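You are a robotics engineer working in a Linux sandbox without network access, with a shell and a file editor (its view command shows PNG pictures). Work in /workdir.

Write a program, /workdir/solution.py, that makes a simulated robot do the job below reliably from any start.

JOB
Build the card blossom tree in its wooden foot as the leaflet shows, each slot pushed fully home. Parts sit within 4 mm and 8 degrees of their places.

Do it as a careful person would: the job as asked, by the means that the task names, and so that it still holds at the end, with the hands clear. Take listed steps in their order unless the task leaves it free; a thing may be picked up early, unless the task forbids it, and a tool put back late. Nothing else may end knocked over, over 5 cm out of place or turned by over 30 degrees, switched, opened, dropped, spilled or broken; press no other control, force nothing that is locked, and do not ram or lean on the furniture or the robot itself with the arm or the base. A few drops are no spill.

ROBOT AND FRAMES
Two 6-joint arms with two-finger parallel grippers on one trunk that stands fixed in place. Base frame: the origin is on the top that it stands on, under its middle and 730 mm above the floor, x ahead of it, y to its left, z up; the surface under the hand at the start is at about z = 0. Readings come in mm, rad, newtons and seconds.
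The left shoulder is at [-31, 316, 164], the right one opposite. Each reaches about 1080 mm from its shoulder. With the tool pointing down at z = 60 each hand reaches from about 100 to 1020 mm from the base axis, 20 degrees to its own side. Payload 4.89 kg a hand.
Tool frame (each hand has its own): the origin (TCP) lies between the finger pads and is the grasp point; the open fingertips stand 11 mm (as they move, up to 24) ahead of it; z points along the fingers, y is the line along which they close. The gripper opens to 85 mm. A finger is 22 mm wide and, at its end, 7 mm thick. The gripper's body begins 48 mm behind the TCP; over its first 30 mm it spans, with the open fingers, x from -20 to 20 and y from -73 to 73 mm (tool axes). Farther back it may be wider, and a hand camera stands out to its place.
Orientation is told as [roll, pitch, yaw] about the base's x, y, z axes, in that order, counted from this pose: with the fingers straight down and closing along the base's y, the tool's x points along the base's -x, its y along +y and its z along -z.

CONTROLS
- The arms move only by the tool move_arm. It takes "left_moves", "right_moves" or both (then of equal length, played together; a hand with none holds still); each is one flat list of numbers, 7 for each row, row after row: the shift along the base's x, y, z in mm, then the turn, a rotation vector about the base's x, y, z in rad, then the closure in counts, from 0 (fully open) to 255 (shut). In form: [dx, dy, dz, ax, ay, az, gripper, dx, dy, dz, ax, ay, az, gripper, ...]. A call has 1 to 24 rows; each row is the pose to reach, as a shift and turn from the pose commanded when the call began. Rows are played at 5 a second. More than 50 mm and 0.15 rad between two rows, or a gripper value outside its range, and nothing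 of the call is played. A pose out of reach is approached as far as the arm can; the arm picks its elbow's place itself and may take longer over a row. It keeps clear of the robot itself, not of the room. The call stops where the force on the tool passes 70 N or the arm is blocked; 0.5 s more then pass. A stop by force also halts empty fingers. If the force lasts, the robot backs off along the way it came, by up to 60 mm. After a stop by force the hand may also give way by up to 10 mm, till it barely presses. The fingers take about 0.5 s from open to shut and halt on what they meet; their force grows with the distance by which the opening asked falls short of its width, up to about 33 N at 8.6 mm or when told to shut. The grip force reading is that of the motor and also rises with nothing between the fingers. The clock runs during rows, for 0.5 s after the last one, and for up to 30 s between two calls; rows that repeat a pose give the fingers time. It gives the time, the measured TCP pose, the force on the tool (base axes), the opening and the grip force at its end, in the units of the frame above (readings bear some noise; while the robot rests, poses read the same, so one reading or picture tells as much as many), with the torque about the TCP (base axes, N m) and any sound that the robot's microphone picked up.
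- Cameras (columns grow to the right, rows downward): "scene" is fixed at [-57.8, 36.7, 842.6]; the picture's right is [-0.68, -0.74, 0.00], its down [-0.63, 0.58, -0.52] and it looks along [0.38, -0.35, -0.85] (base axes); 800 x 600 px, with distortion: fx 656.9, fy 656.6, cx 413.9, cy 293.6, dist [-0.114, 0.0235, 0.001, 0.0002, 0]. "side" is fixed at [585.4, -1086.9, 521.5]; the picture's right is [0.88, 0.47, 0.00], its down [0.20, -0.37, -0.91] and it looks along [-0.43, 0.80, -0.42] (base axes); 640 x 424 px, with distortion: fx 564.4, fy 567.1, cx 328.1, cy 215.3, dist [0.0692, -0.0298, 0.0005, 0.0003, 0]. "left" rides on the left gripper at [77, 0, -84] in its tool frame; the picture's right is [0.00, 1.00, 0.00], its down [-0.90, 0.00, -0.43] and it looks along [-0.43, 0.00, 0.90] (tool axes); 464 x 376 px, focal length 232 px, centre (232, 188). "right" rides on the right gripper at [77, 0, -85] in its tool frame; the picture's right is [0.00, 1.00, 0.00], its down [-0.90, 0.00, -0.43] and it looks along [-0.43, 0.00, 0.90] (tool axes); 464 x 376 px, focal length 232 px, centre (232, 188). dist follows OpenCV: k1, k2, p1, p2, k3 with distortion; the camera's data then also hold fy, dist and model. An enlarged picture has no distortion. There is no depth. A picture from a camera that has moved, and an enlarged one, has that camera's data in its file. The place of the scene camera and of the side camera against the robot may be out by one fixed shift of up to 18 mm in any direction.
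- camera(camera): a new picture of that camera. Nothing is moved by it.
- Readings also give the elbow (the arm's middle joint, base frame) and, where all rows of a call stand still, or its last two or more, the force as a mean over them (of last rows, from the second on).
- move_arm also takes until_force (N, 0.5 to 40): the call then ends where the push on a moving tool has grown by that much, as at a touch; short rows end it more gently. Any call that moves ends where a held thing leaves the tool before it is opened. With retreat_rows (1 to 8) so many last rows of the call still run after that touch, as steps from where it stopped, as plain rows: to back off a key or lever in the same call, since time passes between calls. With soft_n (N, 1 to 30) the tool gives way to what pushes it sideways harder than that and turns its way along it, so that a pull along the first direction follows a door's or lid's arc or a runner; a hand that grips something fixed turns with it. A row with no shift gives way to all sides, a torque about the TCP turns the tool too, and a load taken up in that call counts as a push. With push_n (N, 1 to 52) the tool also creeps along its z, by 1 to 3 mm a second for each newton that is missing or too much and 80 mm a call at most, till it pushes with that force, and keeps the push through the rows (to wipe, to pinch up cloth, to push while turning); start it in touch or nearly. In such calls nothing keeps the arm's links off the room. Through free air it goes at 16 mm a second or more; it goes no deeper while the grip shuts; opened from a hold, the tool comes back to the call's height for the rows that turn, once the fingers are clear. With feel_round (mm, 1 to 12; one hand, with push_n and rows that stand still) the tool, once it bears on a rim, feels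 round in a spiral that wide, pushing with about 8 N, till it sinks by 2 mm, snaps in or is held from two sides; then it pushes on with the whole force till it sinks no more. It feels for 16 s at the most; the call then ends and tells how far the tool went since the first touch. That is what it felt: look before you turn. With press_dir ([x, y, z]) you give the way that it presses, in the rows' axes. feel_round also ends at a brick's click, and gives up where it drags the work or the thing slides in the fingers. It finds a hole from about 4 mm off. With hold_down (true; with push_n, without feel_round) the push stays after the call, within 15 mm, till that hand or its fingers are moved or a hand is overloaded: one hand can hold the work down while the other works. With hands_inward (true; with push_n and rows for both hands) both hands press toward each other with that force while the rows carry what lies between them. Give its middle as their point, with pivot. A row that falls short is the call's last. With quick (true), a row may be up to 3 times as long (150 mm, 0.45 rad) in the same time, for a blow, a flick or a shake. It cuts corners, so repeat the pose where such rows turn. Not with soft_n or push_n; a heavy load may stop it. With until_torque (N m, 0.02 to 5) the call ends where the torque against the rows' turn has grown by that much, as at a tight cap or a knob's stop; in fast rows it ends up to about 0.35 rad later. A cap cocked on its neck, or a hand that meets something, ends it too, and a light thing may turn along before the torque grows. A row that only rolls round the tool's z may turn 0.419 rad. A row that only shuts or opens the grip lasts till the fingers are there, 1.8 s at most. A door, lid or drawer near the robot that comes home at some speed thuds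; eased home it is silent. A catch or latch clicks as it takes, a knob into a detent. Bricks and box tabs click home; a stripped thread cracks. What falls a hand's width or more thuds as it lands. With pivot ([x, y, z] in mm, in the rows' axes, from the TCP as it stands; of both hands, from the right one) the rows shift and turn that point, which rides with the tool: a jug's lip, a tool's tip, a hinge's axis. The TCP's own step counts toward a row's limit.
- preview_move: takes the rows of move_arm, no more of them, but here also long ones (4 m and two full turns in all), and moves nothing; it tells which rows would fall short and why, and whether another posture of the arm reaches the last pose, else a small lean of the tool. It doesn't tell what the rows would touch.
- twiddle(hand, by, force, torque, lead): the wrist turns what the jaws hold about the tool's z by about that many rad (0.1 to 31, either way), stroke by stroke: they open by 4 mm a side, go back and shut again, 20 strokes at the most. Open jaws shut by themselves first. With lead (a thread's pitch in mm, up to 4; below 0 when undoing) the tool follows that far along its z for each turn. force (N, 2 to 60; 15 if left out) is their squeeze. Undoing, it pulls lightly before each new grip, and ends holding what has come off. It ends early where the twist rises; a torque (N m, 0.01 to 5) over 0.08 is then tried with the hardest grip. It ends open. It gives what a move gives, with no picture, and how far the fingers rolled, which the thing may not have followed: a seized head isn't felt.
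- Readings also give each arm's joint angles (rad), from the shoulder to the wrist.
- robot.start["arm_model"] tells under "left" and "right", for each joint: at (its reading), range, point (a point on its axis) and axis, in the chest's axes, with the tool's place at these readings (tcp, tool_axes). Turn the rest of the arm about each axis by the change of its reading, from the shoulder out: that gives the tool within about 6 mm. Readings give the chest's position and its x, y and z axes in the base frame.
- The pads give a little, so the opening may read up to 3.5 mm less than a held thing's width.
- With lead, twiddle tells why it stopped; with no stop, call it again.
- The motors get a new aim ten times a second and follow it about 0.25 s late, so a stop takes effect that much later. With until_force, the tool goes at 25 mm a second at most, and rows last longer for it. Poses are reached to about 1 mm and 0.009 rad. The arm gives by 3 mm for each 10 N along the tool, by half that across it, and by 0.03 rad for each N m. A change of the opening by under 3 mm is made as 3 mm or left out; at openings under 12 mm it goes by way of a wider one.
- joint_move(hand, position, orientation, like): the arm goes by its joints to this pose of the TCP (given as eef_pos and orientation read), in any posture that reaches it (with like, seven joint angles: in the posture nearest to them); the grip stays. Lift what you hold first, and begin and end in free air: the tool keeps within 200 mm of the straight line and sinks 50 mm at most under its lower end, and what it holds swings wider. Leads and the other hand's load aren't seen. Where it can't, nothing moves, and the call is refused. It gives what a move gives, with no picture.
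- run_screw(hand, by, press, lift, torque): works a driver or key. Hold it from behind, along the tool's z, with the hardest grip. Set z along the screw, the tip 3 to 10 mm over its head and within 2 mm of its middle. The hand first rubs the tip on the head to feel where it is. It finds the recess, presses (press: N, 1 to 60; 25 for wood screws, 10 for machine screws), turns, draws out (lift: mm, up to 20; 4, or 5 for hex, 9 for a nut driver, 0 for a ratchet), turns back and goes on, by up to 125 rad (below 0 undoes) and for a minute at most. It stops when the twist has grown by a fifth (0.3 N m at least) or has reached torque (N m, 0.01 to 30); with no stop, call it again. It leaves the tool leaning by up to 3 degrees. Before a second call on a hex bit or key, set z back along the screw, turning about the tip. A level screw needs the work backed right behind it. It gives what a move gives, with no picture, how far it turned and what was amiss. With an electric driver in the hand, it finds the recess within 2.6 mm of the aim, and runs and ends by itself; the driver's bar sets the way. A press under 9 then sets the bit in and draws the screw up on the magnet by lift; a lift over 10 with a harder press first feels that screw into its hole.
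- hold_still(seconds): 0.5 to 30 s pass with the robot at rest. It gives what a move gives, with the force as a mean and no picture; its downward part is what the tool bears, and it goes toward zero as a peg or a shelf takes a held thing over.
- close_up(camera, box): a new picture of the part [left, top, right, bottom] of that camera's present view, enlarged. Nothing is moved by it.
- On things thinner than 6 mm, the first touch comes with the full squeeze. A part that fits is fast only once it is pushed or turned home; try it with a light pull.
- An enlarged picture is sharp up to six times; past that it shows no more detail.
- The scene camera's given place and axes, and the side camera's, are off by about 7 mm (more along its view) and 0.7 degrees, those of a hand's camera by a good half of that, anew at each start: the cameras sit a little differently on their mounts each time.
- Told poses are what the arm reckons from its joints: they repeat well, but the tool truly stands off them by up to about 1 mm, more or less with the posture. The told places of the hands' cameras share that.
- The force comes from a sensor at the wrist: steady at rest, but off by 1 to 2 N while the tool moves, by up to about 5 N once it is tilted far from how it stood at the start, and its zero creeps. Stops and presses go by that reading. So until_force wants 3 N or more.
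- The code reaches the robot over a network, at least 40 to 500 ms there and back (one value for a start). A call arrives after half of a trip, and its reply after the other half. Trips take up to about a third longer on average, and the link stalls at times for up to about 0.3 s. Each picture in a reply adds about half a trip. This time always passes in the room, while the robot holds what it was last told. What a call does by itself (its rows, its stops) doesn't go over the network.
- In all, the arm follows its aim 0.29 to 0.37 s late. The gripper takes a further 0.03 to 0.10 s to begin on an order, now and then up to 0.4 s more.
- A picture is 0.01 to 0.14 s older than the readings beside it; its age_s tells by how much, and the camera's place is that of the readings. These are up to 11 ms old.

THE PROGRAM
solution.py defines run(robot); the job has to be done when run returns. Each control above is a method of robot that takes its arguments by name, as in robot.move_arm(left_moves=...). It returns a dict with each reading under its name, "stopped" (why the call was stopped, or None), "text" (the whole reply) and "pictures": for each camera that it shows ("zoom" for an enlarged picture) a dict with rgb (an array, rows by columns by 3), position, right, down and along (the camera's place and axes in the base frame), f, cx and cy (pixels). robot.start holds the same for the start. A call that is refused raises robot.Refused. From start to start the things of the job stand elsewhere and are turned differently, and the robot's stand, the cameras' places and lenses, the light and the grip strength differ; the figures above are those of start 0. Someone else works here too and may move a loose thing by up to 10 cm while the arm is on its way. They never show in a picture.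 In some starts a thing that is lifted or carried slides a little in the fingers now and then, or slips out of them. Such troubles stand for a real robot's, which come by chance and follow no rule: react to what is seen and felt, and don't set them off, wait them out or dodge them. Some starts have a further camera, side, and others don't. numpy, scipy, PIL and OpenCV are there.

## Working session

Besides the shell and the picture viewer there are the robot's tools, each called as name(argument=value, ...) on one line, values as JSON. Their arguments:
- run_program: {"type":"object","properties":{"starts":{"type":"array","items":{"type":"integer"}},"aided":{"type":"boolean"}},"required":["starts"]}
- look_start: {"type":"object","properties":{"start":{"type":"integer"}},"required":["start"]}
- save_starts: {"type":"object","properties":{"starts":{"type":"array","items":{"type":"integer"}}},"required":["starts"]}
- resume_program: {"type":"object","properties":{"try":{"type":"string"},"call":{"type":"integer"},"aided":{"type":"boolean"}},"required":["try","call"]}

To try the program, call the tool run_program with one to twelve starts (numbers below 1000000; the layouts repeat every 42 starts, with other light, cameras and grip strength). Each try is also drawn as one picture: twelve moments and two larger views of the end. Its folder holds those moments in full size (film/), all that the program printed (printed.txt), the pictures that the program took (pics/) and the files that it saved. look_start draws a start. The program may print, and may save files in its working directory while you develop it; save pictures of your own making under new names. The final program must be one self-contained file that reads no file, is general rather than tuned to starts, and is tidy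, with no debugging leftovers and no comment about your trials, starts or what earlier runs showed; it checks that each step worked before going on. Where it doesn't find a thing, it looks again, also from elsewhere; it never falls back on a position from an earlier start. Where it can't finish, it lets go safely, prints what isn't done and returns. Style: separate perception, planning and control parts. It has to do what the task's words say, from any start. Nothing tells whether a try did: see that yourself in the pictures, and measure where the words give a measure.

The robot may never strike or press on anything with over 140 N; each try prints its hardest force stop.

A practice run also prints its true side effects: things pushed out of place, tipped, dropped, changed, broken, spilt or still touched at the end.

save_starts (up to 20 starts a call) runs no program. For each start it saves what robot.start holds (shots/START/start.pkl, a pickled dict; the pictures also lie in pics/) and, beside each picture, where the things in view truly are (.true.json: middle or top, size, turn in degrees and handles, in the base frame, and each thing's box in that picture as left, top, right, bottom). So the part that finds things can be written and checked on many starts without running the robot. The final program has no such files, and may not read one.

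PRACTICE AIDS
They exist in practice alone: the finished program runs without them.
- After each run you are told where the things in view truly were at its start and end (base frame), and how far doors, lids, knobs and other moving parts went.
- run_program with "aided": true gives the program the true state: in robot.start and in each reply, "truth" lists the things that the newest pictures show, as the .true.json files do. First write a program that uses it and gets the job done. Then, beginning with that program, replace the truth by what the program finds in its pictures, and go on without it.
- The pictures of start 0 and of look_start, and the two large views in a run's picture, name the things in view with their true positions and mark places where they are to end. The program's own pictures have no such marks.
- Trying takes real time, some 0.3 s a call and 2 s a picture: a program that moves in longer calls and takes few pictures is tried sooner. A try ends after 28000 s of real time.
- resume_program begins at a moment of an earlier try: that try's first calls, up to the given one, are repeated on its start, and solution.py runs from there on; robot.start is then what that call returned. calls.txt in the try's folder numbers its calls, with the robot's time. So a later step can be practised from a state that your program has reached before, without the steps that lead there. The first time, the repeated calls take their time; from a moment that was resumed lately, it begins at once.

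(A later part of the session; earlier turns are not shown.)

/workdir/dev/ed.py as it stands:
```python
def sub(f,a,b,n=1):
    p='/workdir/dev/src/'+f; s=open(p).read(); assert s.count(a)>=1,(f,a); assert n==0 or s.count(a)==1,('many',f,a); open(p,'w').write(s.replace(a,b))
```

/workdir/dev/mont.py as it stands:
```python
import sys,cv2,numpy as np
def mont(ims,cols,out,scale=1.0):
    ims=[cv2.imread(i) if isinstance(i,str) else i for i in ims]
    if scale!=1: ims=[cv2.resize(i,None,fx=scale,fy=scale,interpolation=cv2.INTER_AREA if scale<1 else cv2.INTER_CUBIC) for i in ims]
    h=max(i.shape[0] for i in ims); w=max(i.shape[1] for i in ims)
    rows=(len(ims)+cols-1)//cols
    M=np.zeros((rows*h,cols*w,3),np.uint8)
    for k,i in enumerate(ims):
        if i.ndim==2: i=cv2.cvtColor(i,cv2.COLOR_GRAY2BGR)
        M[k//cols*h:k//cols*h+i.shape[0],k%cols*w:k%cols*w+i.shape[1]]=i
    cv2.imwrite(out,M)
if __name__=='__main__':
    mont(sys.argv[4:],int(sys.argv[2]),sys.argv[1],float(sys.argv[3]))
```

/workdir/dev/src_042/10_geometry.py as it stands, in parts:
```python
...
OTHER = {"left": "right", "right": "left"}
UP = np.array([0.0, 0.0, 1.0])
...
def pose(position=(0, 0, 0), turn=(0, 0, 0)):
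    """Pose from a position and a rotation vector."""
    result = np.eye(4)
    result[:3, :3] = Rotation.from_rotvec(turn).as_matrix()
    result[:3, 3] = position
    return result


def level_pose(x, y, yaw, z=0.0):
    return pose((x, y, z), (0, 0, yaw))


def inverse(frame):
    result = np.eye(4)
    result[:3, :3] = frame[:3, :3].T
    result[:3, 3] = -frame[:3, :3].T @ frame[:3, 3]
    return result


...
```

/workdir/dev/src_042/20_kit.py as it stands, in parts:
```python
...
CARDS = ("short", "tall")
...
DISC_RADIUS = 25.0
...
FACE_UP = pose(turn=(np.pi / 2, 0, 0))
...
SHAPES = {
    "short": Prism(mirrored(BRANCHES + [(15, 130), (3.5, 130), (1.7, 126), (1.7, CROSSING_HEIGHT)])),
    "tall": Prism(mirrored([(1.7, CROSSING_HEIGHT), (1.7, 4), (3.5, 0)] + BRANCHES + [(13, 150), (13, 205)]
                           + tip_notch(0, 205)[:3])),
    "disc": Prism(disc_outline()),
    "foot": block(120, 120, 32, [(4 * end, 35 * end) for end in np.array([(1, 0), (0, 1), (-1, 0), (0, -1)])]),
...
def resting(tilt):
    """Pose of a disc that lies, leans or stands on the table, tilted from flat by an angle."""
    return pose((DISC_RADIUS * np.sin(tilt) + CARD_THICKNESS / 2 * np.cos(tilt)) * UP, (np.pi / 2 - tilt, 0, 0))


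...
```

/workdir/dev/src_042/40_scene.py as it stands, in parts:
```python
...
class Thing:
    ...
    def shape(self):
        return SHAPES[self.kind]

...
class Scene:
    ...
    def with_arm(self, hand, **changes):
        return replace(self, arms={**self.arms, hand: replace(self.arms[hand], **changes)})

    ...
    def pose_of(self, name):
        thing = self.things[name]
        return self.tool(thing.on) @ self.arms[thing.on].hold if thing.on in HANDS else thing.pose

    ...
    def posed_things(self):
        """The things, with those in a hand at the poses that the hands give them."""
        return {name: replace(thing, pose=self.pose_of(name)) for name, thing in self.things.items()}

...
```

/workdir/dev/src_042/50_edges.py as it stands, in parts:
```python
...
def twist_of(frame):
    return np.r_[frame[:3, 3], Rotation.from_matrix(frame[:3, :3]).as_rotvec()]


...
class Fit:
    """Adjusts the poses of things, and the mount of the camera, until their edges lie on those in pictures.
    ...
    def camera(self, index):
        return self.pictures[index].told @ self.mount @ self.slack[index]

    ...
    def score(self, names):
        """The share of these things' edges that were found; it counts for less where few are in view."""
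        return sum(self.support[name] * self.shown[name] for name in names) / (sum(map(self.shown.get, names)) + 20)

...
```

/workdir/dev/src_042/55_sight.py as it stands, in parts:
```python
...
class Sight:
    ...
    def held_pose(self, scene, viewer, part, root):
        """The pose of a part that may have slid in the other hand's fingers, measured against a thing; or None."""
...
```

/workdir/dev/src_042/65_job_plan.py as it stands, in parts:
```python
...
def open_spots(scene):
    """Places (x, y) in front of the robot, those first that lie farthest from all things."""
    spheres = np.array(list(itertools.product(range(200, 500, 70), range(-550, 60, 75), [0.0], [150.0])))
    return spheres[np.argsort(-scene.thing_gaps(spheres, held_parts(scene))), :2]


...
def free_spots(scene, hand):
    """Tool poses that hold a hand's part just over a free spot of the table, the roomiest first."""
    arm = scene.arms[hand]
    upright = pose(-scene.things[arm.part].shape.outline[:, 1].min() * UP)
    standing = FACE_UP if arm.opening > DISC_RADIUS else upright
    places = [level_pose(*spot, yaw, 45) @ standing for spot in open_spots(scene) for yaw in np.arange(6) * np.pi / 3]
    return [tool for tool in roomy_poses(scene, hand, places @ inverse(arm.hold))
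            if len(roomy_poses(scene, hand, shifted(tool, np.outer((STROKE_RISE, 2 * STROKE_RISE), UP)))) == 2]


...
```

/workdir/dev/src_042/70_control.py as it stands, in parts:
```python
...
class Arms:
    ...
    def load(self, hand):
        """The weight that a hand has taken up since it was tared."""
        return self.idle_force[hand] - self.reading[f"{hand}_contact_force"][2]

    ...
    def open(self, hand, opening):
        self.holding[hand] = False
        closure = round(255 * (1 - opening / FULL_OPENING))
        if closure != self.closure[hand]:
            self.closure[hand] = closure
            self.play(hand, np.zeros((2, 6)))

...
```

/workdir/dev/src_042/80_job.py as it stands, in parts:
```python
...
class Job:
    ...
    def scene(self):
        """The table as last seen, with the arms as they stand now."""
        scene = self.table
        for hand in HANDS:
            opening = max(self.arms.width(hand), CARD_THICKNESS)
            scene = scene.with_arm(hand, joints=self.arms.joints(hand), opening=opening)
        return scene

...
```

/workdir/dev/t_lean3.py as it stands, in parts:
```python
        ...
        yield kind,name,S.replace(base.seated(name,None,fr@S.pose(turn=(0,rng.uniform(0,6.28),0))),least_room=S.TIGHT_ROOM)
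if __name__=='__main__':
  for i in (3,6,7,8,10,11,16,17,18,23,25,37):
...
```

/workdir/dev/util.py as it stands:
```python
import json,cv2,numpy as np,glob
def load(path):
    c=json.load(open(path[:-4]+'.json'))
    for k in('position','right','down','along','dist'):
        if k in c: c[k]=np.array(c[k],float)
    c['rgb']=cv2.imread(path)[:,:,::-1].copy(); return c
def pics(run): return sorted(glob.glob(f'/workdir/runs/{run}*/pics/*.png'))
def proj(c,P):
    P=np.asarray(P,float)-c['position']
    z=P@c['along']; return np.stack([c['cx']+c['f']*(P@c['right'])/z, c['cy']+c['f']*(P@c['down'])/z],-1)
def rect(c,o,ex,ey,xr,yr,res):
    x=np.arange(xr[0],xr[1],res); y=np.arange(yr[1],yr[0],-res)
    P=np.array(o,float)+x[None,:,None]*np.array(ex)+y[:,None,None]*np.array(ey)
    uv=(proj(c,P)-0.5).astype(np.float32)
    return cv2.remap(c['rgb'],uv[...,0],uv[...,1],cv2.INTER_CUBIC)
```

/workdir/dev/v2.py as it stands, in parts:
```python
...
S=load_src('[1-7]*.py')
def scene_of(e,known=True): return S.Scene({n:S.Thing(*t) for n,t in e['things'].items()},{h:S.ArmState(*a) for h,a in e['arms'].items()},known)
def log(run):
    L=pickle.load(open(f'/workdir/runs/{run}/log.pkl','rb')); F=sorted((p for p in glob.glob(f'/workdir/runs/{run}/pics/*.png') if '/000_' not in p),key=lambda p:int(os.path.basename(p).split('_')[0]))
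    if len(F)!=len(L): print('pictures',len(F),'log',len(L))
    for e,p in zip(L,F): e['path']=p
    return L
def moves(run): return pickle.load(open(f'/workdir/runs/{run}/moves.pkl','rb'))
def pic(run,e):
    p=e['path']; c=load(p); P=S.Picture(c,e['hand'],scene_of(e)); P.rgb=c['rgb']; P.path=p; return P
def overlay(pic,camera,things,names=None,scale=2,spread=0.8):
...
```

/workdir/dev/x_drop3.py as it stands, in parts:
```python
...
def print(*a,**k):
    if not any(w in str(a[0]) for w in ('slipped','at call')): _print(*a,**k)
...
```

run_program(starts=[3,21,26,32])

```text
start 3: the program ran to its end; ended at 1405 s after 667 calls; force stops 0; side effects: none; picture: runs/042_start3/film.png
truly, at the start (base frame, mm): tree foot middle [278.0, -303.0, 16.0], turned 61.0 degrees; short trunk card middle [292.0, -526.0, 93.0], turned -101.0 degrees; tall trunk card middle [361.0, -539.0, 113.0], turned -101.0 degrees; blossom disc middle [199.0, -136.0, 35.0], turned -66.0 degrees; blossom disc middle [234.0, -121.0, 35.0], turned -66.0 degrees; blossom disc middle [269.0, -105.0, 35.0], turned -66.0 degrees; blossom disc middle [303.0, -90.0, 35.0], turned -66.0 degrees; blossom disc middle [338.0, -74.0, 35.0], turned -66.0 degrees; blossom disc middle [321.0, 42.0, 35.0], turned -92.0 degrees; blossom disc middle [359.0, 41.0, 35.0], turned -92.0 degrees; blossom disc middle [397.0, 39.0, 35.0], turned -92.0 degrees; blossom disc middle [435.0, 38.0, 35.0], turned -92.0 degrees; leaflet middle [568.0, -250.0, 133.0], turned -100.0 degrees; trunk stand middle [325.0, -532.0, 15.0], turned -101.0 degrees; blossom rack middle [378.0, 40.0, 12.0], turned -92.0 degrees; middle post middle [375.0, 143.0, 72.0], turned 90.0 degrees
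truly, at the end (base frame, mm): tree foot middle [278.0, -303.0, 16.0], turned 61.0 degrees; short trunk card middle [278.0, -303.0, 95.0], turned -119.0 degrees; tall trunk card middle [278.0, -303.0, 115.0], turned -29.0 degrees; blossom disc middle [200.0, -136.0, 35.0], turned -66.0 degrees; blossom disc middle [234.0, -121.0, 35.0], turned -66.0 degrees; blossom disc middle [269.0, -105.0, 35.0], turned -66.0 degrees; blossom disc middle [369.0, -354.0, 137.0], turned -119.0 degrees; blossom disc middle [339.0, -74.0, 35.0], turned -66.0 degrees; blossom disc middle [322.0, 42.0, 35.0], turned -92.0 degrees; blossom disc middle [227.0, -395.0, 137.0], turned 151.0 degrees; blossom disc middle [329.0, -211.0, 137.0], turned -29.0 degrees; blossom disc middle [435.0, 38.0, 35.0], turned -92.0 degrees
  drop disc 2 of rack4 [356.  41. 118.] call 219
Setback: the hand missed disc 2 of rack4.
  fallen 0 [360.  41.  35.] [378.  39.  39.] 38
  sweep l [-19. -29.   0.] lean 20 call 244
  fallen 0 [359.  10.  26.] [378.  39.  38.] 37
  sweep l [-19. -29.   0.] lean 20 call 261
  fallen 0 [358.  10.  26.] [378.  39.  39.] 37
  sweep l [-19. -29.   0.] lean 20 call 278
  fallen 0 [359.  10.  26.] [378.  39.  38.] 38
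  sweep l [-19. -29.   0.] lean 20 call 295
  fallen 0 [359.  10.  26.] [378.  38.  39.] 37
  pinch 50.0
  fallen 0 [201.  50.  12.] [200.  51.   1.] 0
  pinch 0.0
Setback: the hand missed disc 2 of rack4.
  fallen 0 [200.  52.   2.] [211.  53.   1.] 0
  pinch 50.0
  drop at [401.   4. 226.] call 476
Setback: the hand missed disc 3 of rack4.
  fallen 0 [399.  39.  35.] [371.  27.  26.] 0
  pinch 50.0
  drop disc 4 of rack5 [302. -91. 102.] call 577
Setback: the hand missed disc 4 of rack5.
  fallen 0 [304. -90.  35.] [321. -82.  39.] 38
  pinch 49.6
Stopping: enough.
Not done: disc 2 of rack4 short; disc 3 of rack4 short; disc 4 of rack5 tall.
l4.6* [4 views []] r2.7* [4 views []] l-1.6/0.7 l-0.3/0.7 r-0.9
min score 0.55 calls 667 real 1802 clock 1404.6

start 21: the program ran to its end; ended at 2087 s after 966 calls; force stops 0; side effects: blossom pink on the floor; picture: runs/042_start21/film.png
truly, at the start (base frame, mm): tree foot middle [218.0, -59.0, 16.0], turned 174.0 degrees; short trunk card middle [367.0, -232.0, 93.0], turned -77.0 degrees; tall trunk card middle [435.0, -215.0, 113.0], turned -77.0 degrees; blossom disc middle [161.0, 81.0, 35.0], turned -91.0 degrees; blossom disc middle [199.0, 80.0, 35.0], turned -91.0 degrees; blossom disc middle [237.0, 80.0, 35.0], turned -91.0 degrees; blossom disc middle [275.0, 79.0, 35.0], turned -91.0 degrees; blossom disc middle [313.0, 78.0, 35.0], turned -91.0 degrees; blossom disc middle [186.0, 182.0, 35.0], turned -54.0 degrees; blossom disc middle [217.0, 204.0, 35.0], turned -54.0 degrees; blossom disc middle [248.0, 226.0, 35.0], turned -54.0 degrees; blossom disc middle [279.0, 248.0, 35.0], turned -54.0 degrees; leaflet middle [617.0, -49.0, 133.0], turned -89.0 degrees; middle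 post middle [375.0, 343.0, 72.0], turned 90.0 degrees; leaflet middle [574.0, 583.0, 133.0], turned -90.0 degrees; trunk stand middle [399.0, -224.0, 15.0], turned -77.0 degrees
truly, at the end (base frame, mm): tree foot middle [218.0, -59.0, 16.0], turned 174.0 degrees; short trunk card middle [218.0, -59.0, 95.0], turned -6.0 degrees; tall trunk card middle [217.0, -59.0, 115.0], turned 84.0 degrees; blossom disc middle [322.0, -71.0, 137.0], turned -96.0 degrees; blossom disc middle [198.0, 80.0, 35.0], turned -91.0 degrees; blossom disc middle [236.0, 80.0, 35.0], turned -91.0 degrees; blossom disc middle [274.0, 79.0, 35.0], turned -91.0 degrees; blossom disc middle [312.0, 78.0, 35.0], turned -91.0 degrees; blossom disc middle [185.0, 181.0, 35.0], turned -54.0 degrees; blossom disc middle [278.0, 113.0, 23.0], turned -177.0 degrees; blossom disc middle [178.0, -531.0, -729.0], turned 11.0 degrees; blossom disc middle [278.0, 247.0, 35.0], turned -55.0 degrees
  drop disc 3 of rack4 [251. 227.  83.] call 186
  held disc 3 of rack4 [ 1.1 -0.  14.8 -0.   1.5  0. ]
Setback: disc 3 of rack4 did not go into its slot.
  held disc 3 of rack4 [-2.9 -0.2  0.2 -0.1 -0.5 -0.1]
Setback: disc 3 of rack4 did not go into its slot.
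  held disc 3 of rack4 [  2.7   0.   -0.6  -0.  -33.   -0. ]
Setback: disc 3 of rack4 did not go into its slot.
  topple r [-43.  25.  -0.] call 382
Setback: the hand missed disc 3 of rack4.
  topple r [-43.  25.  -0.] call 494
Setback: the hand missed disc 3 of rack4.
  topple r [-43.  25.  -0.] call 606
Setback: the hand missed disc 3 of rack4.
  drop at [293.  67. 298.] call 667
Setback: the hand missed disc 2 of rack4.
Setback: the hand missed disc 2 of rack4.
Setback: the hand missed disc 2 of rack4.
  drop disc 5 of rack5 [156.  80. 121.] call 894
Setback: the hand missed disc 5 of rack5.
  fallen 16 [158.  80.  35.] [155.  80.  49.] 90
Stopping: enough.
Not done: disc 3 of rack4 None; disc 2 of rack4 None; disc 5 of rack5 short.
l0.1*/0.7 r-0.1/0.6 l-4.2 l13.2* l12.2* l-0.4
min score 0.48 calls 966 real 3305 clock 2086.9

start 26: the program ran to its end; ended at 1336 s after 659 calls; force stops 0; side effects: none; picture: runs/042_start26/film.png
truly, at the start (base frame, mm): tree foot middle [304.0, -388.0, 16.0], turned 2.0 degrees; short trunk card middle [302.0, -658.0, 93.0], turned -109.0 degrees; tall trunk card middle [368.0, -681.0, 113.0], turned -109.0 degrees; blossom disc middle [185.0, -245.0, 35.0], turned -90.0 degrees; blossom disc middle [223.0, -245.0, 35.0], turned -90.0 degrees; blossom disc middle [261.0, -245.0, 35.0], turned -90.0 degrees; blossom disc middle [299.0, -244.0, 35.0], turned -90.0 degrees; blossom disc middle [337.0, -244.0, 35.0], turned -90.0 degrees; blossom disc middle [227.0, -148.0, 35.0], turned -87.0 degrees; blossom disc middle [265.0, -146.0, 35.0], turned -87.0 degrees; blossom disc middle [302.0, -144.0, 35.0], turned -87.0 degrees; blossom disc middle [340.0, -142.0, 35.0], turned -87.0 degrees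; leaflet middle [570.0, -410.0, 133.0], turned -81.0 degrees; trunk stand middle [333.0, -669.0, 15.0], turned -109.0 degrees; middle post middle [375.0, 43.0, 72.0], turned 90.0 degrees; leaflet middle [574.0, 283.0, 133.0], turned -90.0 degrees
truly, at the end (base frame, mm): tree foot middle [304.0, -388.0, 16.0], turned 2.0 degrees; short trunk card middle [304.0, -389.0, 95.0], turned 92.0 degrees; tall trunk card middle [304.0, -388.0, 115.0], turned -178.0 degrees; blossom disc middle [307.0, -493.0, 137.0], turned 2.0 degrees; blossom disc middle [220.0, -241.0, 35.0], turned -90.0 degrees; blossom disc middle [257.0, -241.0, 35.0], turned -90.0 degrees; blossom disc middle [296.0, -241.0, 35.0], turned -90.0 degrees; blossom disc middle [334.0, -243.0, 35.0], turned -90.0 degrees; blossom disc middle [226.0, -147.0, 35.0], turned -88.0 degrees; blossom disc middle [199.0, -392.0, 137.0], turned 92.0 degrees; blossom disc middle [301.0, -284.0, 137.0], turned 2.0 degrees; blossom disc middle [340.0, -143.0, 35.0], turned -88.0 degrees
  drop disc 2 of rack4 [ 305. -145.   97.] call 169
Setback: the hand missed disc 2 of rack4.
  fallen 0 [ 302. -145.   35.] [ 284. -146.   38.] 37
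  pinch 49.7
  fallen 0 [201.  49.  30.] [200.  49.   2.] 0
  pinch 50.0
  drop at [ 299. -343.  304.] call 312
Setback: the hand missed disc 5 of rack5.
  fallen 2 [ 274. -306.    2.] [ 274. -305.    1.] 0
  sweep r [-170.    0.    0.] lean 34 call 390
Setback: the hand missed disc 5 of rack5.
  fallen 4 [ 156. -304.    1.] [ 157. -303.    2.] 0
  sweep l [ 29. -19.   0.] lean 20 call 495
  fallen 0 [ 186. -322.    2.] [ 181. -321.    1.] 0
  pinch 50.0
  drop disc 3 of rack4 [ 260. -147.  116.] call 595
Setback: the hand missed disc 3 of rack4.
  fallen 0 [ 263. -146.   35.] [ 259. -147.   49.] 90
Stopping: enough.
Not done: disc 2 of rack4 short; disc 5 of rack5 short; disc 3 of rack4 tall.
r-0.3/0.7 r-0.2/0.7 l0.9/0.7 r-1.2/0.7 l-0.6
min score 0.43 calls 659 real 1838 clock 1336.3

start 32: the program ran to its end; ended at 1542 s after 761 calls; force stops 0; side effects: none; picture: runs/042_start32/film.png
truly, at the start (base frame, mm): tree foot middle [224.0, -254.0, 16.0], turned 62.0 degrees; short trunk card middle [399.0, -486.0, 93.0], turned -120.0 degrees; tall trunk card middle [459.0, -522.0, 113.0], turned -120.0 degrees; blossom disc middle [228.0, -65.0, 35.0], turned -101.0 degrees; blossom disc middle [265.0, -72.0, 35.0], turned -101.0 degrees; blossom disc middle [303.0, -79.0, 35.0], turned -101.0 degrees; blossom disc middle [340.0, -86.0, 35.0], turned -101.0 degrees; blossom disc middle [378.0, -93.0, 35.0], turned -101.0 degrees; blossom disc middle [272.0, 22.0, 35.0], turned -78.0 degrees; blossom disc middle [309.0, 30.0, 35.0], turned -78.0 degrees; blossom disc middle [346.0, 38.0, 35.0], turned -78.0 degrees; blossom disc middle [383.0, 46.0, 35.0], turned -78.0 degrees; leaflet middle [596.0, -163.0, 133.0], turned -96.0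 degrees; trunk stand middle [427.0, -503.0, 15.0], turned -120.0 degrees; blossom rack middle [328.0, 34.0, 12.0], turned -78.0 degrees; blossom rack middle [303.0, -79.0, 12.0], turned -101.0 degrees
truly, at the end (base frame, mm): tree foot middle [224.0, -254.0, 16.0], turned 62.0 degrees; short trunk card middle [223.0, -254.0, 95.0], turned -118.0 degrees; tall trunk card middle [223.0, -253.0, 115.0], turned -28.0 degrees; blossom disc middle [316.0, -303.0, 137.0], turned -118.0 degrees; blossom disc middle [264.0, -72.0, 35.0], turned -101.0 degrees; blossom disc middle [301.0, -79.0, 35.0], turned -101.0 degrees; blossom disc middle [339.0, -86.0, 35.0], turned -101.0 degrees; blossom disc middle [376.0, -93.0, 35.0], turned -101.0 degrees; blossom disc middle [271.0, 22.0, 35.0], turned -78.0 degrees; blossom disc middle [273.0, -161.0, 137.0], turned -28.0 degrees; blossom disc middle [174.0, -346.0, 137.0], turned -28.0 degrees; blossom disc middle [383.0, 46.0, 35.0], turned -78.0 degrees
  drop disc 2 of rack4 [350.  40. 133.] call 171
Setback: the hand missed disc 2 of rack4.
  fallen 0 [345.  39.  35.] [328.  35.  39.] 36
  pinch 49.7
  drop at [295. -77. 274.] call 283
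Setback: the hand missed disc 3 of rack4.
  fallen 2 [402. -46.  14.] [402. -46.  15.] 31
  pinch 49.7
  held disc 3 of rack4 [30.8 -0.   2.1 -0.  -7.5 -0. ]
Setback: disc 3 of rack4 did not go into its slot.
  held disc 3 of rack4 None
  held disc 3 of rack4 None
  held disc 3 of rack4 [  9.7   0.1   3.6  -0.1 -10.2   0.1]
Setback: disc 3 of rack4 did not go into its slot.
  held disc 3 of rack4 [ 36.6   0.1  11.4   0.  -44.6  -0. ]
Setback: disc 3 of rack4 did not go into its slot.
  fallen 2 [ 295. -476.   25.] [ 296. -475.   26.] 90
  topple l [-43.  25.  -0.] call 546
  fallen 0 [ 274. -462.    2.] [ 273. -462.    2.] 0
  sweep l [32. 13.  0.] lean 0 call 565
  fallen 0 [ 305. -448.    2.] [ 300. -450.    2.] 0
  pinch 50.0
  drop disc 5 of rack5 [231. -65.  86.] call 672
Setback: the hand missed disc 5 of rack5.
  fallen 0 [227. -64.  35.] [230. -65.  49.] 90
  held disc 5 of rack5 [ 0.8 -0.1  1.3 -0.  -4.7 -0. ]
Setback: disc 5 of rack5 did not go into its slot.
Stopping: enough.
Not done: disc 2 of rack4 short; disc 3 of rack4 short; disc 5 of rack5 tall.
r0.0/0.7 r-0.2/0.7 l0.0/0.7 l-4.0 l-3.9 l-3.9 r-1.5/0.7 l11.1* l-0.3
min score 0.47 calls 761 real 2138 clock 1542.4
```

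```bash
cd /workdir/dev; cat x_log.py; sed -n 1,80p v2.py
```

```text
# ---------------- development logging ----------------
import pickle, time, sys, traceback
LOG=[]; MOVES=[]; SUM=[]; JOB=[]
def callers(n=6):
    f=sys._getframe(2); names=[]
    while f and len(names)<n:
        if not f.f_code.co_name.startswith(('<','x_')): names.append(f.f_code.co_name)
        f=f.f_back
    return names
def dump_scene(scene):
    return dict(things={n:(t.kind,t.pose,t.on,t.colour,t.seat) for n,t in scene.things.items()},arms={h:(a.joints,a.opening,a.part,a.hold) for h,a in scene.arms.items()})
class Spy:
    def __init__(s,robot): s.r=robot; s.start=robot.start; s.Refused=robot.Refused; s.last=robot.start; s.n=0
    def __getattr__(s,k):
        def x_call(**kw):
            s.n+=1; s.last=r=getattr(s.r,k)(**kw)
            if k in('move_arm','hold_still'):
                MOVES.append(dict(n=s.n,kind=k,kw={a:(np.round(b[-7:],2).tolist(),len(b)//7) if a.endswith('moves') else b for a,b in kw.items()},by=callers(),
                    r={a:b for a,b in r.items() if a not in('pictures','text')},text=[l for l in r.get('text','').split('\n') if not l.startswith(('left','right','chest','clock'))]))
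            return r
        return x_call
_picture=Sight.picture
def x_picture(self,scene,hand,box=None):
    p=_picture(self,scene,hand,box)
    LOG.append(dict(n=self.robot.n,hand=hand,by=callers(),truth=self.robot.last.get('truth'),mount=self.mounts[hand],**dump_scene(scene))); return p
Sight.picture=x_picture
_look=Sight.look
def x_look(self,scene,hand,root):
    f=_look(self,scene,hand,root); LOG[-1].update(root=root,score=f.score(scene.group(root)),support=f.support,shown=f.shown,fit={n:f.things[n].pose for n in f.play}); return f
Sight.look=x_look
_held=Sight.held_pose
def x_held(self,scene,viewer,part,root):
    p=_held(self,scene,viewer,part,root); print('  held',part,None if p is None else (twist_of(inverse(scene.pose_of(part))@p)*[1,1,1,57,57,57]).round(1)); return p
Sight.held_pose=x_held
_push=Arms.push_down
def x_push(self,hand,home,force):
    n=self.robot.n; _push(self,hand,home,force); SUM.append(f"{hand[0]}{self.height(hand)-home:.1f}"+'*'*((self.robot.n-n-2)//2))
Arms.push_down=x_push
_bad=Sight.badly_seated
def x_bad(self,scene,pictures):
    r=_bad(self,scene,pictures); SUM.append(f'[{len(pictures)} views {r}]'); return r
Sight.badly_seated=x_bad
_perform=Job.perform
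def x_perform(self,step):
    try: _perform(self,step)
    except Trouble: print(f"  at call {self.arms.robot.n} {type(step).__name__} {step.hand} {step.part}"); raise
    if isinstance(step,Drag): SUM.append('drag:'+self.table.root(step.part))
    if isinstance(step,Place) and SUM[-1][0]!='[': SUM[-1]+=f"/{LOG[-1].get('support',{}).get(step.part,9):.1f}"
Job.perform=x_perform
_init=Job.__init__
def x_init(self,robot): _init(self,robot); JOB.append(self)
Job.__init__=x_init
_run=run
def run(robot):
    t=time.time(); spy=Spy(robot)
    try: _run(spy)
    except Exception: print(traceback.format_exc()[-900:])
    finally:
        pickle.dump(LOG,open('log.pkl','wb')); pickle.dump(MOVES,open('moves.pkl','wb'))
        print(*SUM); print('min score',round(min([e['score'] for e in LOG if 'score' in e] or [0]),2),'calls',spy.n,'real',round(time.time()-t),'clock',JOB[0].arms.reading['clock'])
import sys; sys.path.insert(0,'/workdir/dev')
from common import *
from util import load
from mont import mont
import numpy as np,cv2
np.set_printoptions(precision=2,suppress=True,linewidth=200)
S=load_src('[1-7]*.py')
def scene_of(e,known=True): return S.Scene({n:S.Thing(*t) for n,t in e['things'].items()},{h:S.ArmState(*a) for h,a in e['arms'].items()},known)
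def log(run):
    L=pickle.load(open(f'/workdir/runs/{run}/log.pkl','rb')); F=sorted((p for p in glob.glob(f'/workdir/runs/{run}/pics/*.png') if '/000_' not in p),key=lambda p:int(os.path.basename(p).split('_')[0]))
    if len(F)!=len(L): print('pictures',len(F),'log',len(L))
    for e,p in zip(L,F): e['path']=p
    return L
def moves(run): return pickle.load(open(f'/workdir/runs/{run}/moves.pkl','rb'))
def pic(run,e):
    p=e['path']; c=load(p); P=S.Picture(c,e['hand'],scene_of(e)); P.rgb=c['rgb']; P.path=p; return P
def overlay(pic,camera,things,names=None,scale=2,spread=0.8):
    im=cv2.resize(pic.rgb[:,:,::-1],None,fx=scale,fy=scale,interpolation=cv2.INTER_CUBIC)
    for n in names or things:
        t=things[n]; m=pic.visible_edges(camera,things,n)
        if not m.any(): continue
        P=S.apply(t.pose,t.shape.edges.points[m]); T=t.shape.edges.tangents[m]@t.pose[:3,:3].T
        px,runs,d=pic.project(camera,P,T); nr=S.unit(runs[:,::-1]*(1,-1)); off,su=pic.edge_offsets(px,nr,np.full(len(px),spread))
        for p,s in zip(px,su):
            cv2.circle(im,tuple(np.round(((p+0.5)*scale-0.5)*16).astype(int).tolist()),int(8*scale),(0,255,0) if s>0.5 else (0,0,255),-1,cv2.LINE_AA,4)
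    return im
def show_moves(run,a,b):
    for m in moves(run):
        if a<=m['n']<=b:
            h='left' if 'left_moves' in m['kw'] else 'right' if 'right_moves' in m['kw'] else None; r=m['r']
            if h: print(m['n'],h[0],'<'.join(x for x in m['by'] if x not in('play','follow'))[:38],m['kw'][h+'_moves'][0][:3],m['kw'][h+'_moves'][1],r[h+'_eef_pos'],r[h+'_contact_force'],r[h+'_width'],(r['stopped'] or '')[:30])
```

```bash
cd /workdir/dev; python - <<'E'
from ed import sub
f='65_job_plan.py'
sub(f,'''    """Tool poses that hold a hand's part just over a free spot of the table, the roomiest first."""
    arm = scene.arms[hand]
    upright = pose(-scene.things[arm.part].shape.outline[:, 1].min() * UP)
    standing = FACE_UP if arm.opening > DISC_RADIUS else upright
    places = [level_pose(*spot, yaw, 45) @ standing for spot in open_spots(scene) for yaw in np.arange(6) * np.pi / 3]
''','''    """Tool poses that hold a hand's part just over a free spot of the table, the roomiest first.

    A disc is held flat or aslant, so that it does not roll away.
    """
    arm = scene.arms[hand]
    attitude = np.eye(4) if arm.part in CARDS else resting(0.0 if arm.opening > DISC_RADIUS else 1.0)
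    places = [level_pose(*spot, yaw, 45) @ attitude for spot in open_spots(scene) for yaw in np.arange(6) * np.pi / 3]
''')
E
./py <<'E'
print({k:S.SHAPES[k].outline[:,1].min() for k in ('short','tall','disc')})
for run,a,b in (('042_start21',186,330),):
    for m in moves(run):
        if a<=m['n']<=b and 'push_down' in m['by']:
            h='left' if 'left_moves' in m['kw'] else 'right'; r=m['r']; print(m['n'],r[h+'_eef_pos'],r[h+'_contact_force'],r[h+'_width'],(r['stopped'] or '')[:20])
run='042_start21'; L=log(run); ims=[]
E=[e for e in L if 'held_pose' in e['by']]
print([e['n'] for e in E])
for k,e in enumerate(E):
    if k%2==0: continue
    nxt=[x for x in L if x['n']>e['n'] and 'held_pose' not in x['by']][0]
    sc=scene_of(e); h=S.OTHER[e['hand']]; part=sc.arms[h].part; sc=sc.with_arm(h,hold=nxt['arms'][h][3] if nxt['arms'][h][3] is not None else sc.arms[h].hold)
    P=pic(run,e); ims.append(overlay(P,P.told@e['mount'],sc.posed_things(),[part],1))
run='042_start32'; L=log(run)
E=[e for e in L if 'held_pose' in e['by']]
print([e['n'] for e in E])
for k,e in enumerate(E[:10]):
    if k%2==0: continue
    nxt=[x for x in L if x['n']>e['n'] and 'held_pose' not in x['by']][0]
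    sc=scene_of(e); h=S.OTHER[e['hand']]; part=sc.arms[h].part; sc=sc.with_arm(h,hold=nxt['arms'][h][3] if nxt['arms'][h][3] is not None else sc.arms[h].hold)
    P=pic(run,e); ims.append(overlay(P,P.told@e['mount'],sc.posed_things(),[part],1))
print(ims[0].shape)
mont(ims,4,'/tmp/m.png',0.6)
E
```

```text
{'short': np.float64(0.0), 'tall': np.float64(0.0), 'disc': np.float64(-24.75378758897313)}
219 [319.9, -89.3, 182.6] [1.0, -0.4, 0.1] 2.4 
220 [319.7, -89.3, 149.8] [0.9, 0.4, 0.2] 2.4 
254 [322.6, -54.9, 167.1] [0.9, -0.3, 0.2] 2.4 
255 [323.3, -55.4, 152.3] [2.5, -0.1, 2.2] 2.4 stopped in row 14 (l
256 [322.7, -55.3, 155.1] [0.8, 0.0, 0.1] 2.4 
257 [323.1, -55.5, 152.6] [2.7, -0.2, 1.8] 2.4 stopped in row 5 (le
287 [321.0, -90.5, 166.7] [1.5, 0.0, 0.1] 2.4 
288 [321.6, -91.0, 151.0] [1.2, -0.2, 1.0] 2.4 stopped in row 14 (l
289 [321.4, -90.8, 153.5] [0.8, -0.2, -0.1] 2.4 
290 [321.7, -91.0, 151.3] [1.2, 0.1, 1.1] 2.4 stopped in row 5 (le
[231, 232, 268, 269, 301, 302]
[425, 426, 448, 449, 453, 454, 458, 459, 481, 482, 737, 738]
(376, 464, 3)
```

View /tmp/m.png

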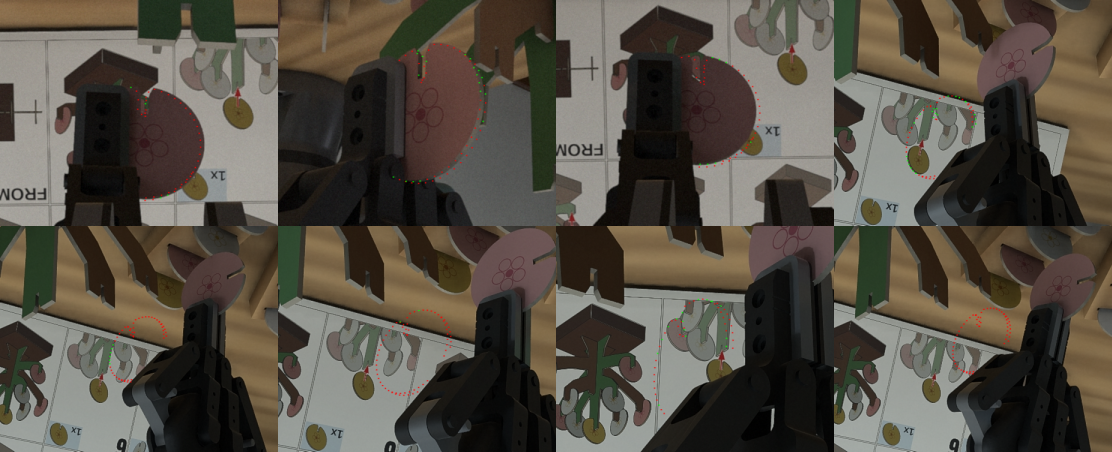

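```bash
cd /workdir/dev; sed -n '/^def grid_of_places/,$p' src/50_edges.py; sed -n '/^class Fit/,/^def grid_of_places/p' src/50_edges.py | grep -n "def score" -B2 -A40 | head -90
```

```text
def grid_of_places(low, high):
    """Places (x, y, yaw) between two bounds."""
    return np.stack(np.meshgrid(*map(np.arange, low, high, SEARCH_STEP)), axis=-1).reshape(-1, 3)


def likely_places(views, edges, places, count=3):
    """The best places on and between those of a grid for a thing with these edges.

    A view is a picture and the pose of its camera.
    """
    step = SEARCH_STEP
    neighbours = np.array(list(itertools.product((-1, 0, 1), repeat=3)))
    for level in range(4):
        used = [column[:120 if level else 60] for column in edges]
        scores = np.concatenate([place_scores(views, used, batch, 0.6 * step[0] + 1.5)
                                 for batch in np.array_split(places, len(places) // 12000 + 1)])
        best = distinct(places[np.argsort(-scores)], 1.2 * step if level < 3 else (25, 25, 0.4), 300 >> level)
        step = step / 2
        places = (best[:, None] + neighbours * step).reshape(-1, 3)
    return best[:count]


def place_scores(views, edges, places, tolerance):
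    turns = np.swapaxes(Rotation.from_euler("z", places[:, 2:]).as_matrix(), 1, 2)
    points = edges[0] @ turns + (places * (1, 1, 0))[:, None]
    votes, in_view = sum(picture.votes(camera, points, edges[1] @ turns, tolerance) for picture, camera in views)
    return votes / (in_view + 0.7)


def distinct(places, spacing, count):
    """The first places of a list that do not lie within a spacing of an earlier one."""
    kept = []
    places = places[:40 * count]
    while len(places) and len(kept) < count:
        kept.append(places[0])
        places = places[(np.abs(places - places[0]) > spacing).any(1)]
    return np.array(kept)
27-        return self
28-
29:    def score(self, names):
30-        """The share of these things' edges that were found; it counts for less where few are in view."""
31-        return sum(self.support[name] * self.shown[name] for name in names) / (sum(map(self.shown.get, names)) + 20)
32-
33-    def evidence(self, name):
34-        """How many more of a thing's edge points were found than missed."""
35-        return (2 * self.support[name] - 1) * self.shown[name]
36-
37-    def strain(self):
38-        """By how many times their play the cameras had to leave their places."""
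39-        return np.abs([twist_of(slack) / self.slack_play for slack in self.slack]).max()
40-
41-    def carriers(self, name):
42-        """A thing and those beneath it, as far as they are being adjusted."""
43-        return [name] + self.carriers(self.things[name].on) if name in self.play else []
44-
45-    def deviations(self):
46-        """How far each thing, each picture's camera and the mount stand off their due poses, and how far they may."""
47-        offsets = []
48-        for name in self.play:
49-            thing = self.things[name]
50-            due = self.things[thing.on].pose @ thing.seat if thing.on in self.things else self.first_poses[name]
51-            offsets.append(inverse(due) @ thing.pose)
52-        offsets += self.slack + [inverse(self.first_mount) @ self.mount]
53-        allowed = [*self.play.values()] + [self.slack_play] * len(self.slack) + [self.mount_play]
54-        return np.concatenate([twist_of(offset) for offset in offsets]), np.concatenate(allowed)
55-
56-    def measure(self, index, shown, spread):
57-        """For the edge points in a picture: their things, their offsets, their weights and the rows of the fit."""
58-        picture, camera, names = self.pictures[index], self.camera(index), list(self.play)
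59-        owners = np.repeat(np.arange(len(names)), [shown[name].sum() for name in names])
60-        things = [(self.things[name].pose, self.things[name].shape.edges, shown[name]) for name in names]
61-        points = np.concatenate([apply(frame, edges.points[chosen]) for frame, edges, chosen in things])
62-        tangents = np.concatenate([edges.tangents[chosen] @ frame[:3, :3].T for frame, edges, chosen in things])
63-        pixels, runs, depth = picture.project(camera, points, tangents)
64-        normals, scales = unit(runs[:, ::-1] * (1, -1)), picture.focal / depth
65-        offsets, sureness = picture.edge_offsets(pixels, normals, np.maximum(spread * scales[:, 0], 0.8))
66-        pulls = scales * np.c_[normals, -(normals * (pixels - picture.centre)).sum(1) / picture.focal] @ camera[:3, :3].T
67-        rows = np.zeros((len(points), len(names) + len(self.pictures) + 1, 6))
68-        rows[:, -1] = rows[:, len(names) + index] = -twist_rows(camera, points, pulls)
69-        for number, name in enumerate(names):
```

```bash
cd /workdir/dev; cat > t_held.py <<'E'
from v2 import *
from multiprocessing import Pool
import time
RUNS=[os.path.basename(d) for p in ('037','038','039','040','041','042') for d in sorted(glob.glob(f'/workdir/runs/{p}_*')) if os.path.exists(d+'/log.pkl')]
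def cases():
    for run in RUNS:
        L=pickle.load(open(f'/workdir/runs/{run}/log.pkl','rb')); I=[i for i,e in enumerate(L) if 'held_pose' in e['by']]
        for i in I[::2]: yield run,i
class Fake(S.Sight):
    def __init__(s,pics,mount): s.p=list(pics); s.mounts={h:mount for h in S.HANDS}; s.calibrated=set(S.HANDS)
    def picture_of(s,*a): return s.p.pop(0)
def one(c):
    run,i=c; L=log(run); e=L[i]; sc=scene_of(e); h=S.OTHER[e['hand']]; part=sc.arms[h].part
    pics=[pic(run,e),pic(run,L[i+1])]; FITS=[]; r0=S.Fit.run
    def r(self,sp):
        f=r0(self,sp); FITS.append(f); return f
    S.Fit.run=r; t=time.time(); p=Fake(pics,e['mount']).held_pose(sc,e['hand'],part,'foot'); S.Fit.run=r0
    F=[f for f in FITS[1:] if part in f.play]
    best=[f for f in F if p is not None and f.things[part].pose is p] or [max(F,key=lambda f:f.score([part]))]; best=best[0]
    d=(S.twist_of(S.inverse(sc.pose_of(part))@best.things[part].pose)*[1,1,1,57,57,57])[[0,2,4]].round(1)
    k=1; im=overlay(pics[k],best.camera(k),best.things,[part],1); cv2.putText(im,f'{run[:3]}/{run[9:]} {e["n"]} {best.score([part]):.2f}',(5,30),0,1,(255,255,0),2)
    return f'{run} {e["n"]} {part[:5]} {d} {best.score([part]):.2f} {"-" if p is None else ""} {time.time()-t:.0f}s',im
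if __name__=='__main__':
    C=list(cases())
    with Pool(2) as p: R=p.map(one,C,1)
    for t,_ in R: print(t)
    mont([im for _,im in R],7,'/tmp/m.png',0.55)
E
export OMP_NUM_THREADS=1 OPENBLAS_NUM_THREADS=1; time python t_held.py
```

```text
037_start53 195 disc  [ -1.6 -14.9   0.1] 0.64  1s
037_start55 196 disc  [  1.5 -15.2  -1.7] 0.62  1s
037_start55 357 disc  [-0.3 -3.1  4.7] 0.59  1s
037_start59 260 disc  [-1.2 -0.1 -0. ] 0.58  1s
037_start59 283 disc  [ 0.3 -0.   0.2] 0.61  1s
037_start59 306 disc  [ 0.2  0.2 -0.1] 0.59  1s
037_start59 329 disc  [ 0.  -0.1  0.1] 0.60  1s
037_start70 165 tall [ 6.4 -0.4 -2.7] 0.65  1s
038_start71 378 disc  [-1.6  0.4 -0.6] 0.58  1s
038_start74 141 tall [ 1.1  0.6 -0.1] 0.71  1s
038_start75 173 tall [ 0.8  1.3 -0.3] 0.69  2s
038_start75 418 disc  [  1.2 -27.8  -2.1] 0.60  1s
038_start81 157 tall [ 6.2 -6.  -2.7] 0.73  1s
038_start85 234 disc  [-1.7  0.6  0.3] 0.60  1s
038_start87 278 disc  [ 0.9 -2.6 -3. ] 0.61  1s
038_start87 762 disc  [-0.8 -3.2  4.4] 0.63  1s
038_start96 248 disc  [ 1.1  1.8 -0.1] 0.53  1s
038_start96 279 disc  [-2.6 -1.1  0. ] 0.58  1s
039_start1 214 disc  [ 0.  14.3  2.7] 0.52  1s
039_start1 493 disc  [-0.1 15.4 -0.8] 0.55  1s
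039_start11 136 short [ 3.6 -4.6 -1.8] 0.67  1s
039_start11 675 disc  [ 1.2 14.5  1.2] 0.65  1s
039_start21 165 tall [-3.   0.3 -0. ] 0.67  1s
039_start21 253 disc  [-1.4 15.1  0.9] 0.60  1s
039_start21 288 disc  [-2.8  0.2 -1.1] 0.58  1s
039_start21 315 disc  [-0.4 -0.   0. ] 0.60  1s
039_start29 713 disc  [-0.4  0.8  0. ] 0.55  1s
039_start29 800 disc  [-0.7 13.9 -0.3] 0.61  1s
039_start3 358 disc  [-0.6 14.4 -0.5] 0.57  1s
039_start30 207 disc  [ 2.2 15.2  1.6] 0.58  1s
039_start32 208 disc  [ 0.2 14.2 -1.1] 0.55  1s
039_start32 289 disc  [32.1  0.4  0.2] 0.32  1s
039_start32 310 disc  [-33.7  13.6   1.4] 0.45  1s
039_start32 339 disc  [ 1.7 -0.6 -1.3] 0.58  1s
039_start9 218 disc  [-1.3 14.2 -0.5] 0.61  1s
039_start9 436 disc  [ 1.1 15.   2.4] 0.58  1s
040_start1 362 disc  [ 0.3 -0.9 -8.9] 0.61  1s
040_start1 491 disc  [ 3.1  1.2 -6.8] 0.58  1s
040_start21 167 tall [-2.7 -0.2 -0.1] 0.67  1s
040_start21 286 disc  [  0.5   4.5 -25.9] 0.54  1s
040_start21 337 disc  [ 0.5  4.7 -0.4] 0.59  1s
040_start21 438 disc  [-0.6  1.5  8.9] 0.62  1s
040_start3 127 short [-2.2 -9.3  1.1] 0.63  2s
040_start32 384 disc  [-0.4  2.9 -6.6] 0.54  1s
040_start32 431 disc  [  1.3   3.  -19.1] 0.51  1s
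040_start32 536 disc  [ -6.6   5.1 -22.7] 0.56  1s
040_start32 607 disc  [ -3.6   3.8 -16. ] 0.55  1s
040_start9 416 disc  [ 0.1  3.4 -4.6] 0.60  1s
040_start9 518 disc  [ -1.4   5.1 -13.9] 0.56  1s
041_start21 161 tall [-2.9 -0.1 -0.1] 0.66  2s
041_start21 247 disc  [-0.3 14.7  0.1] 0.56  1s
042_start21 231 disc  [ 1.1 14.8  1.5] 0.56  1s
042_start21 268 disc  [-2.9  0.2 -0.5] 0.52  1s
042_start21 301 disc  [  2.7  -0.6 -33. ] 0.57  1s
042_start32 425 disc  [30.8  2.1 -7.5] 0.35  1s
042_start32 448 disc  [35.7 11.9 14.9] 0.30 - 1s
042_start32 453 disc  [ 28.3   4.  -14.4] 0.29 - 1s
042_start32 458 disc  [  9.7   3.6 -10.2] 0.39  1s
042_start32 481 disc  [ 36.6  11.4 -44.6] 0.33  1s
042_start32 737 disc  [ 0.8  1.3 -4.7] 0.62  1s
real	0m29.628s
user	0m54.794s
sys	0m2.506s
```

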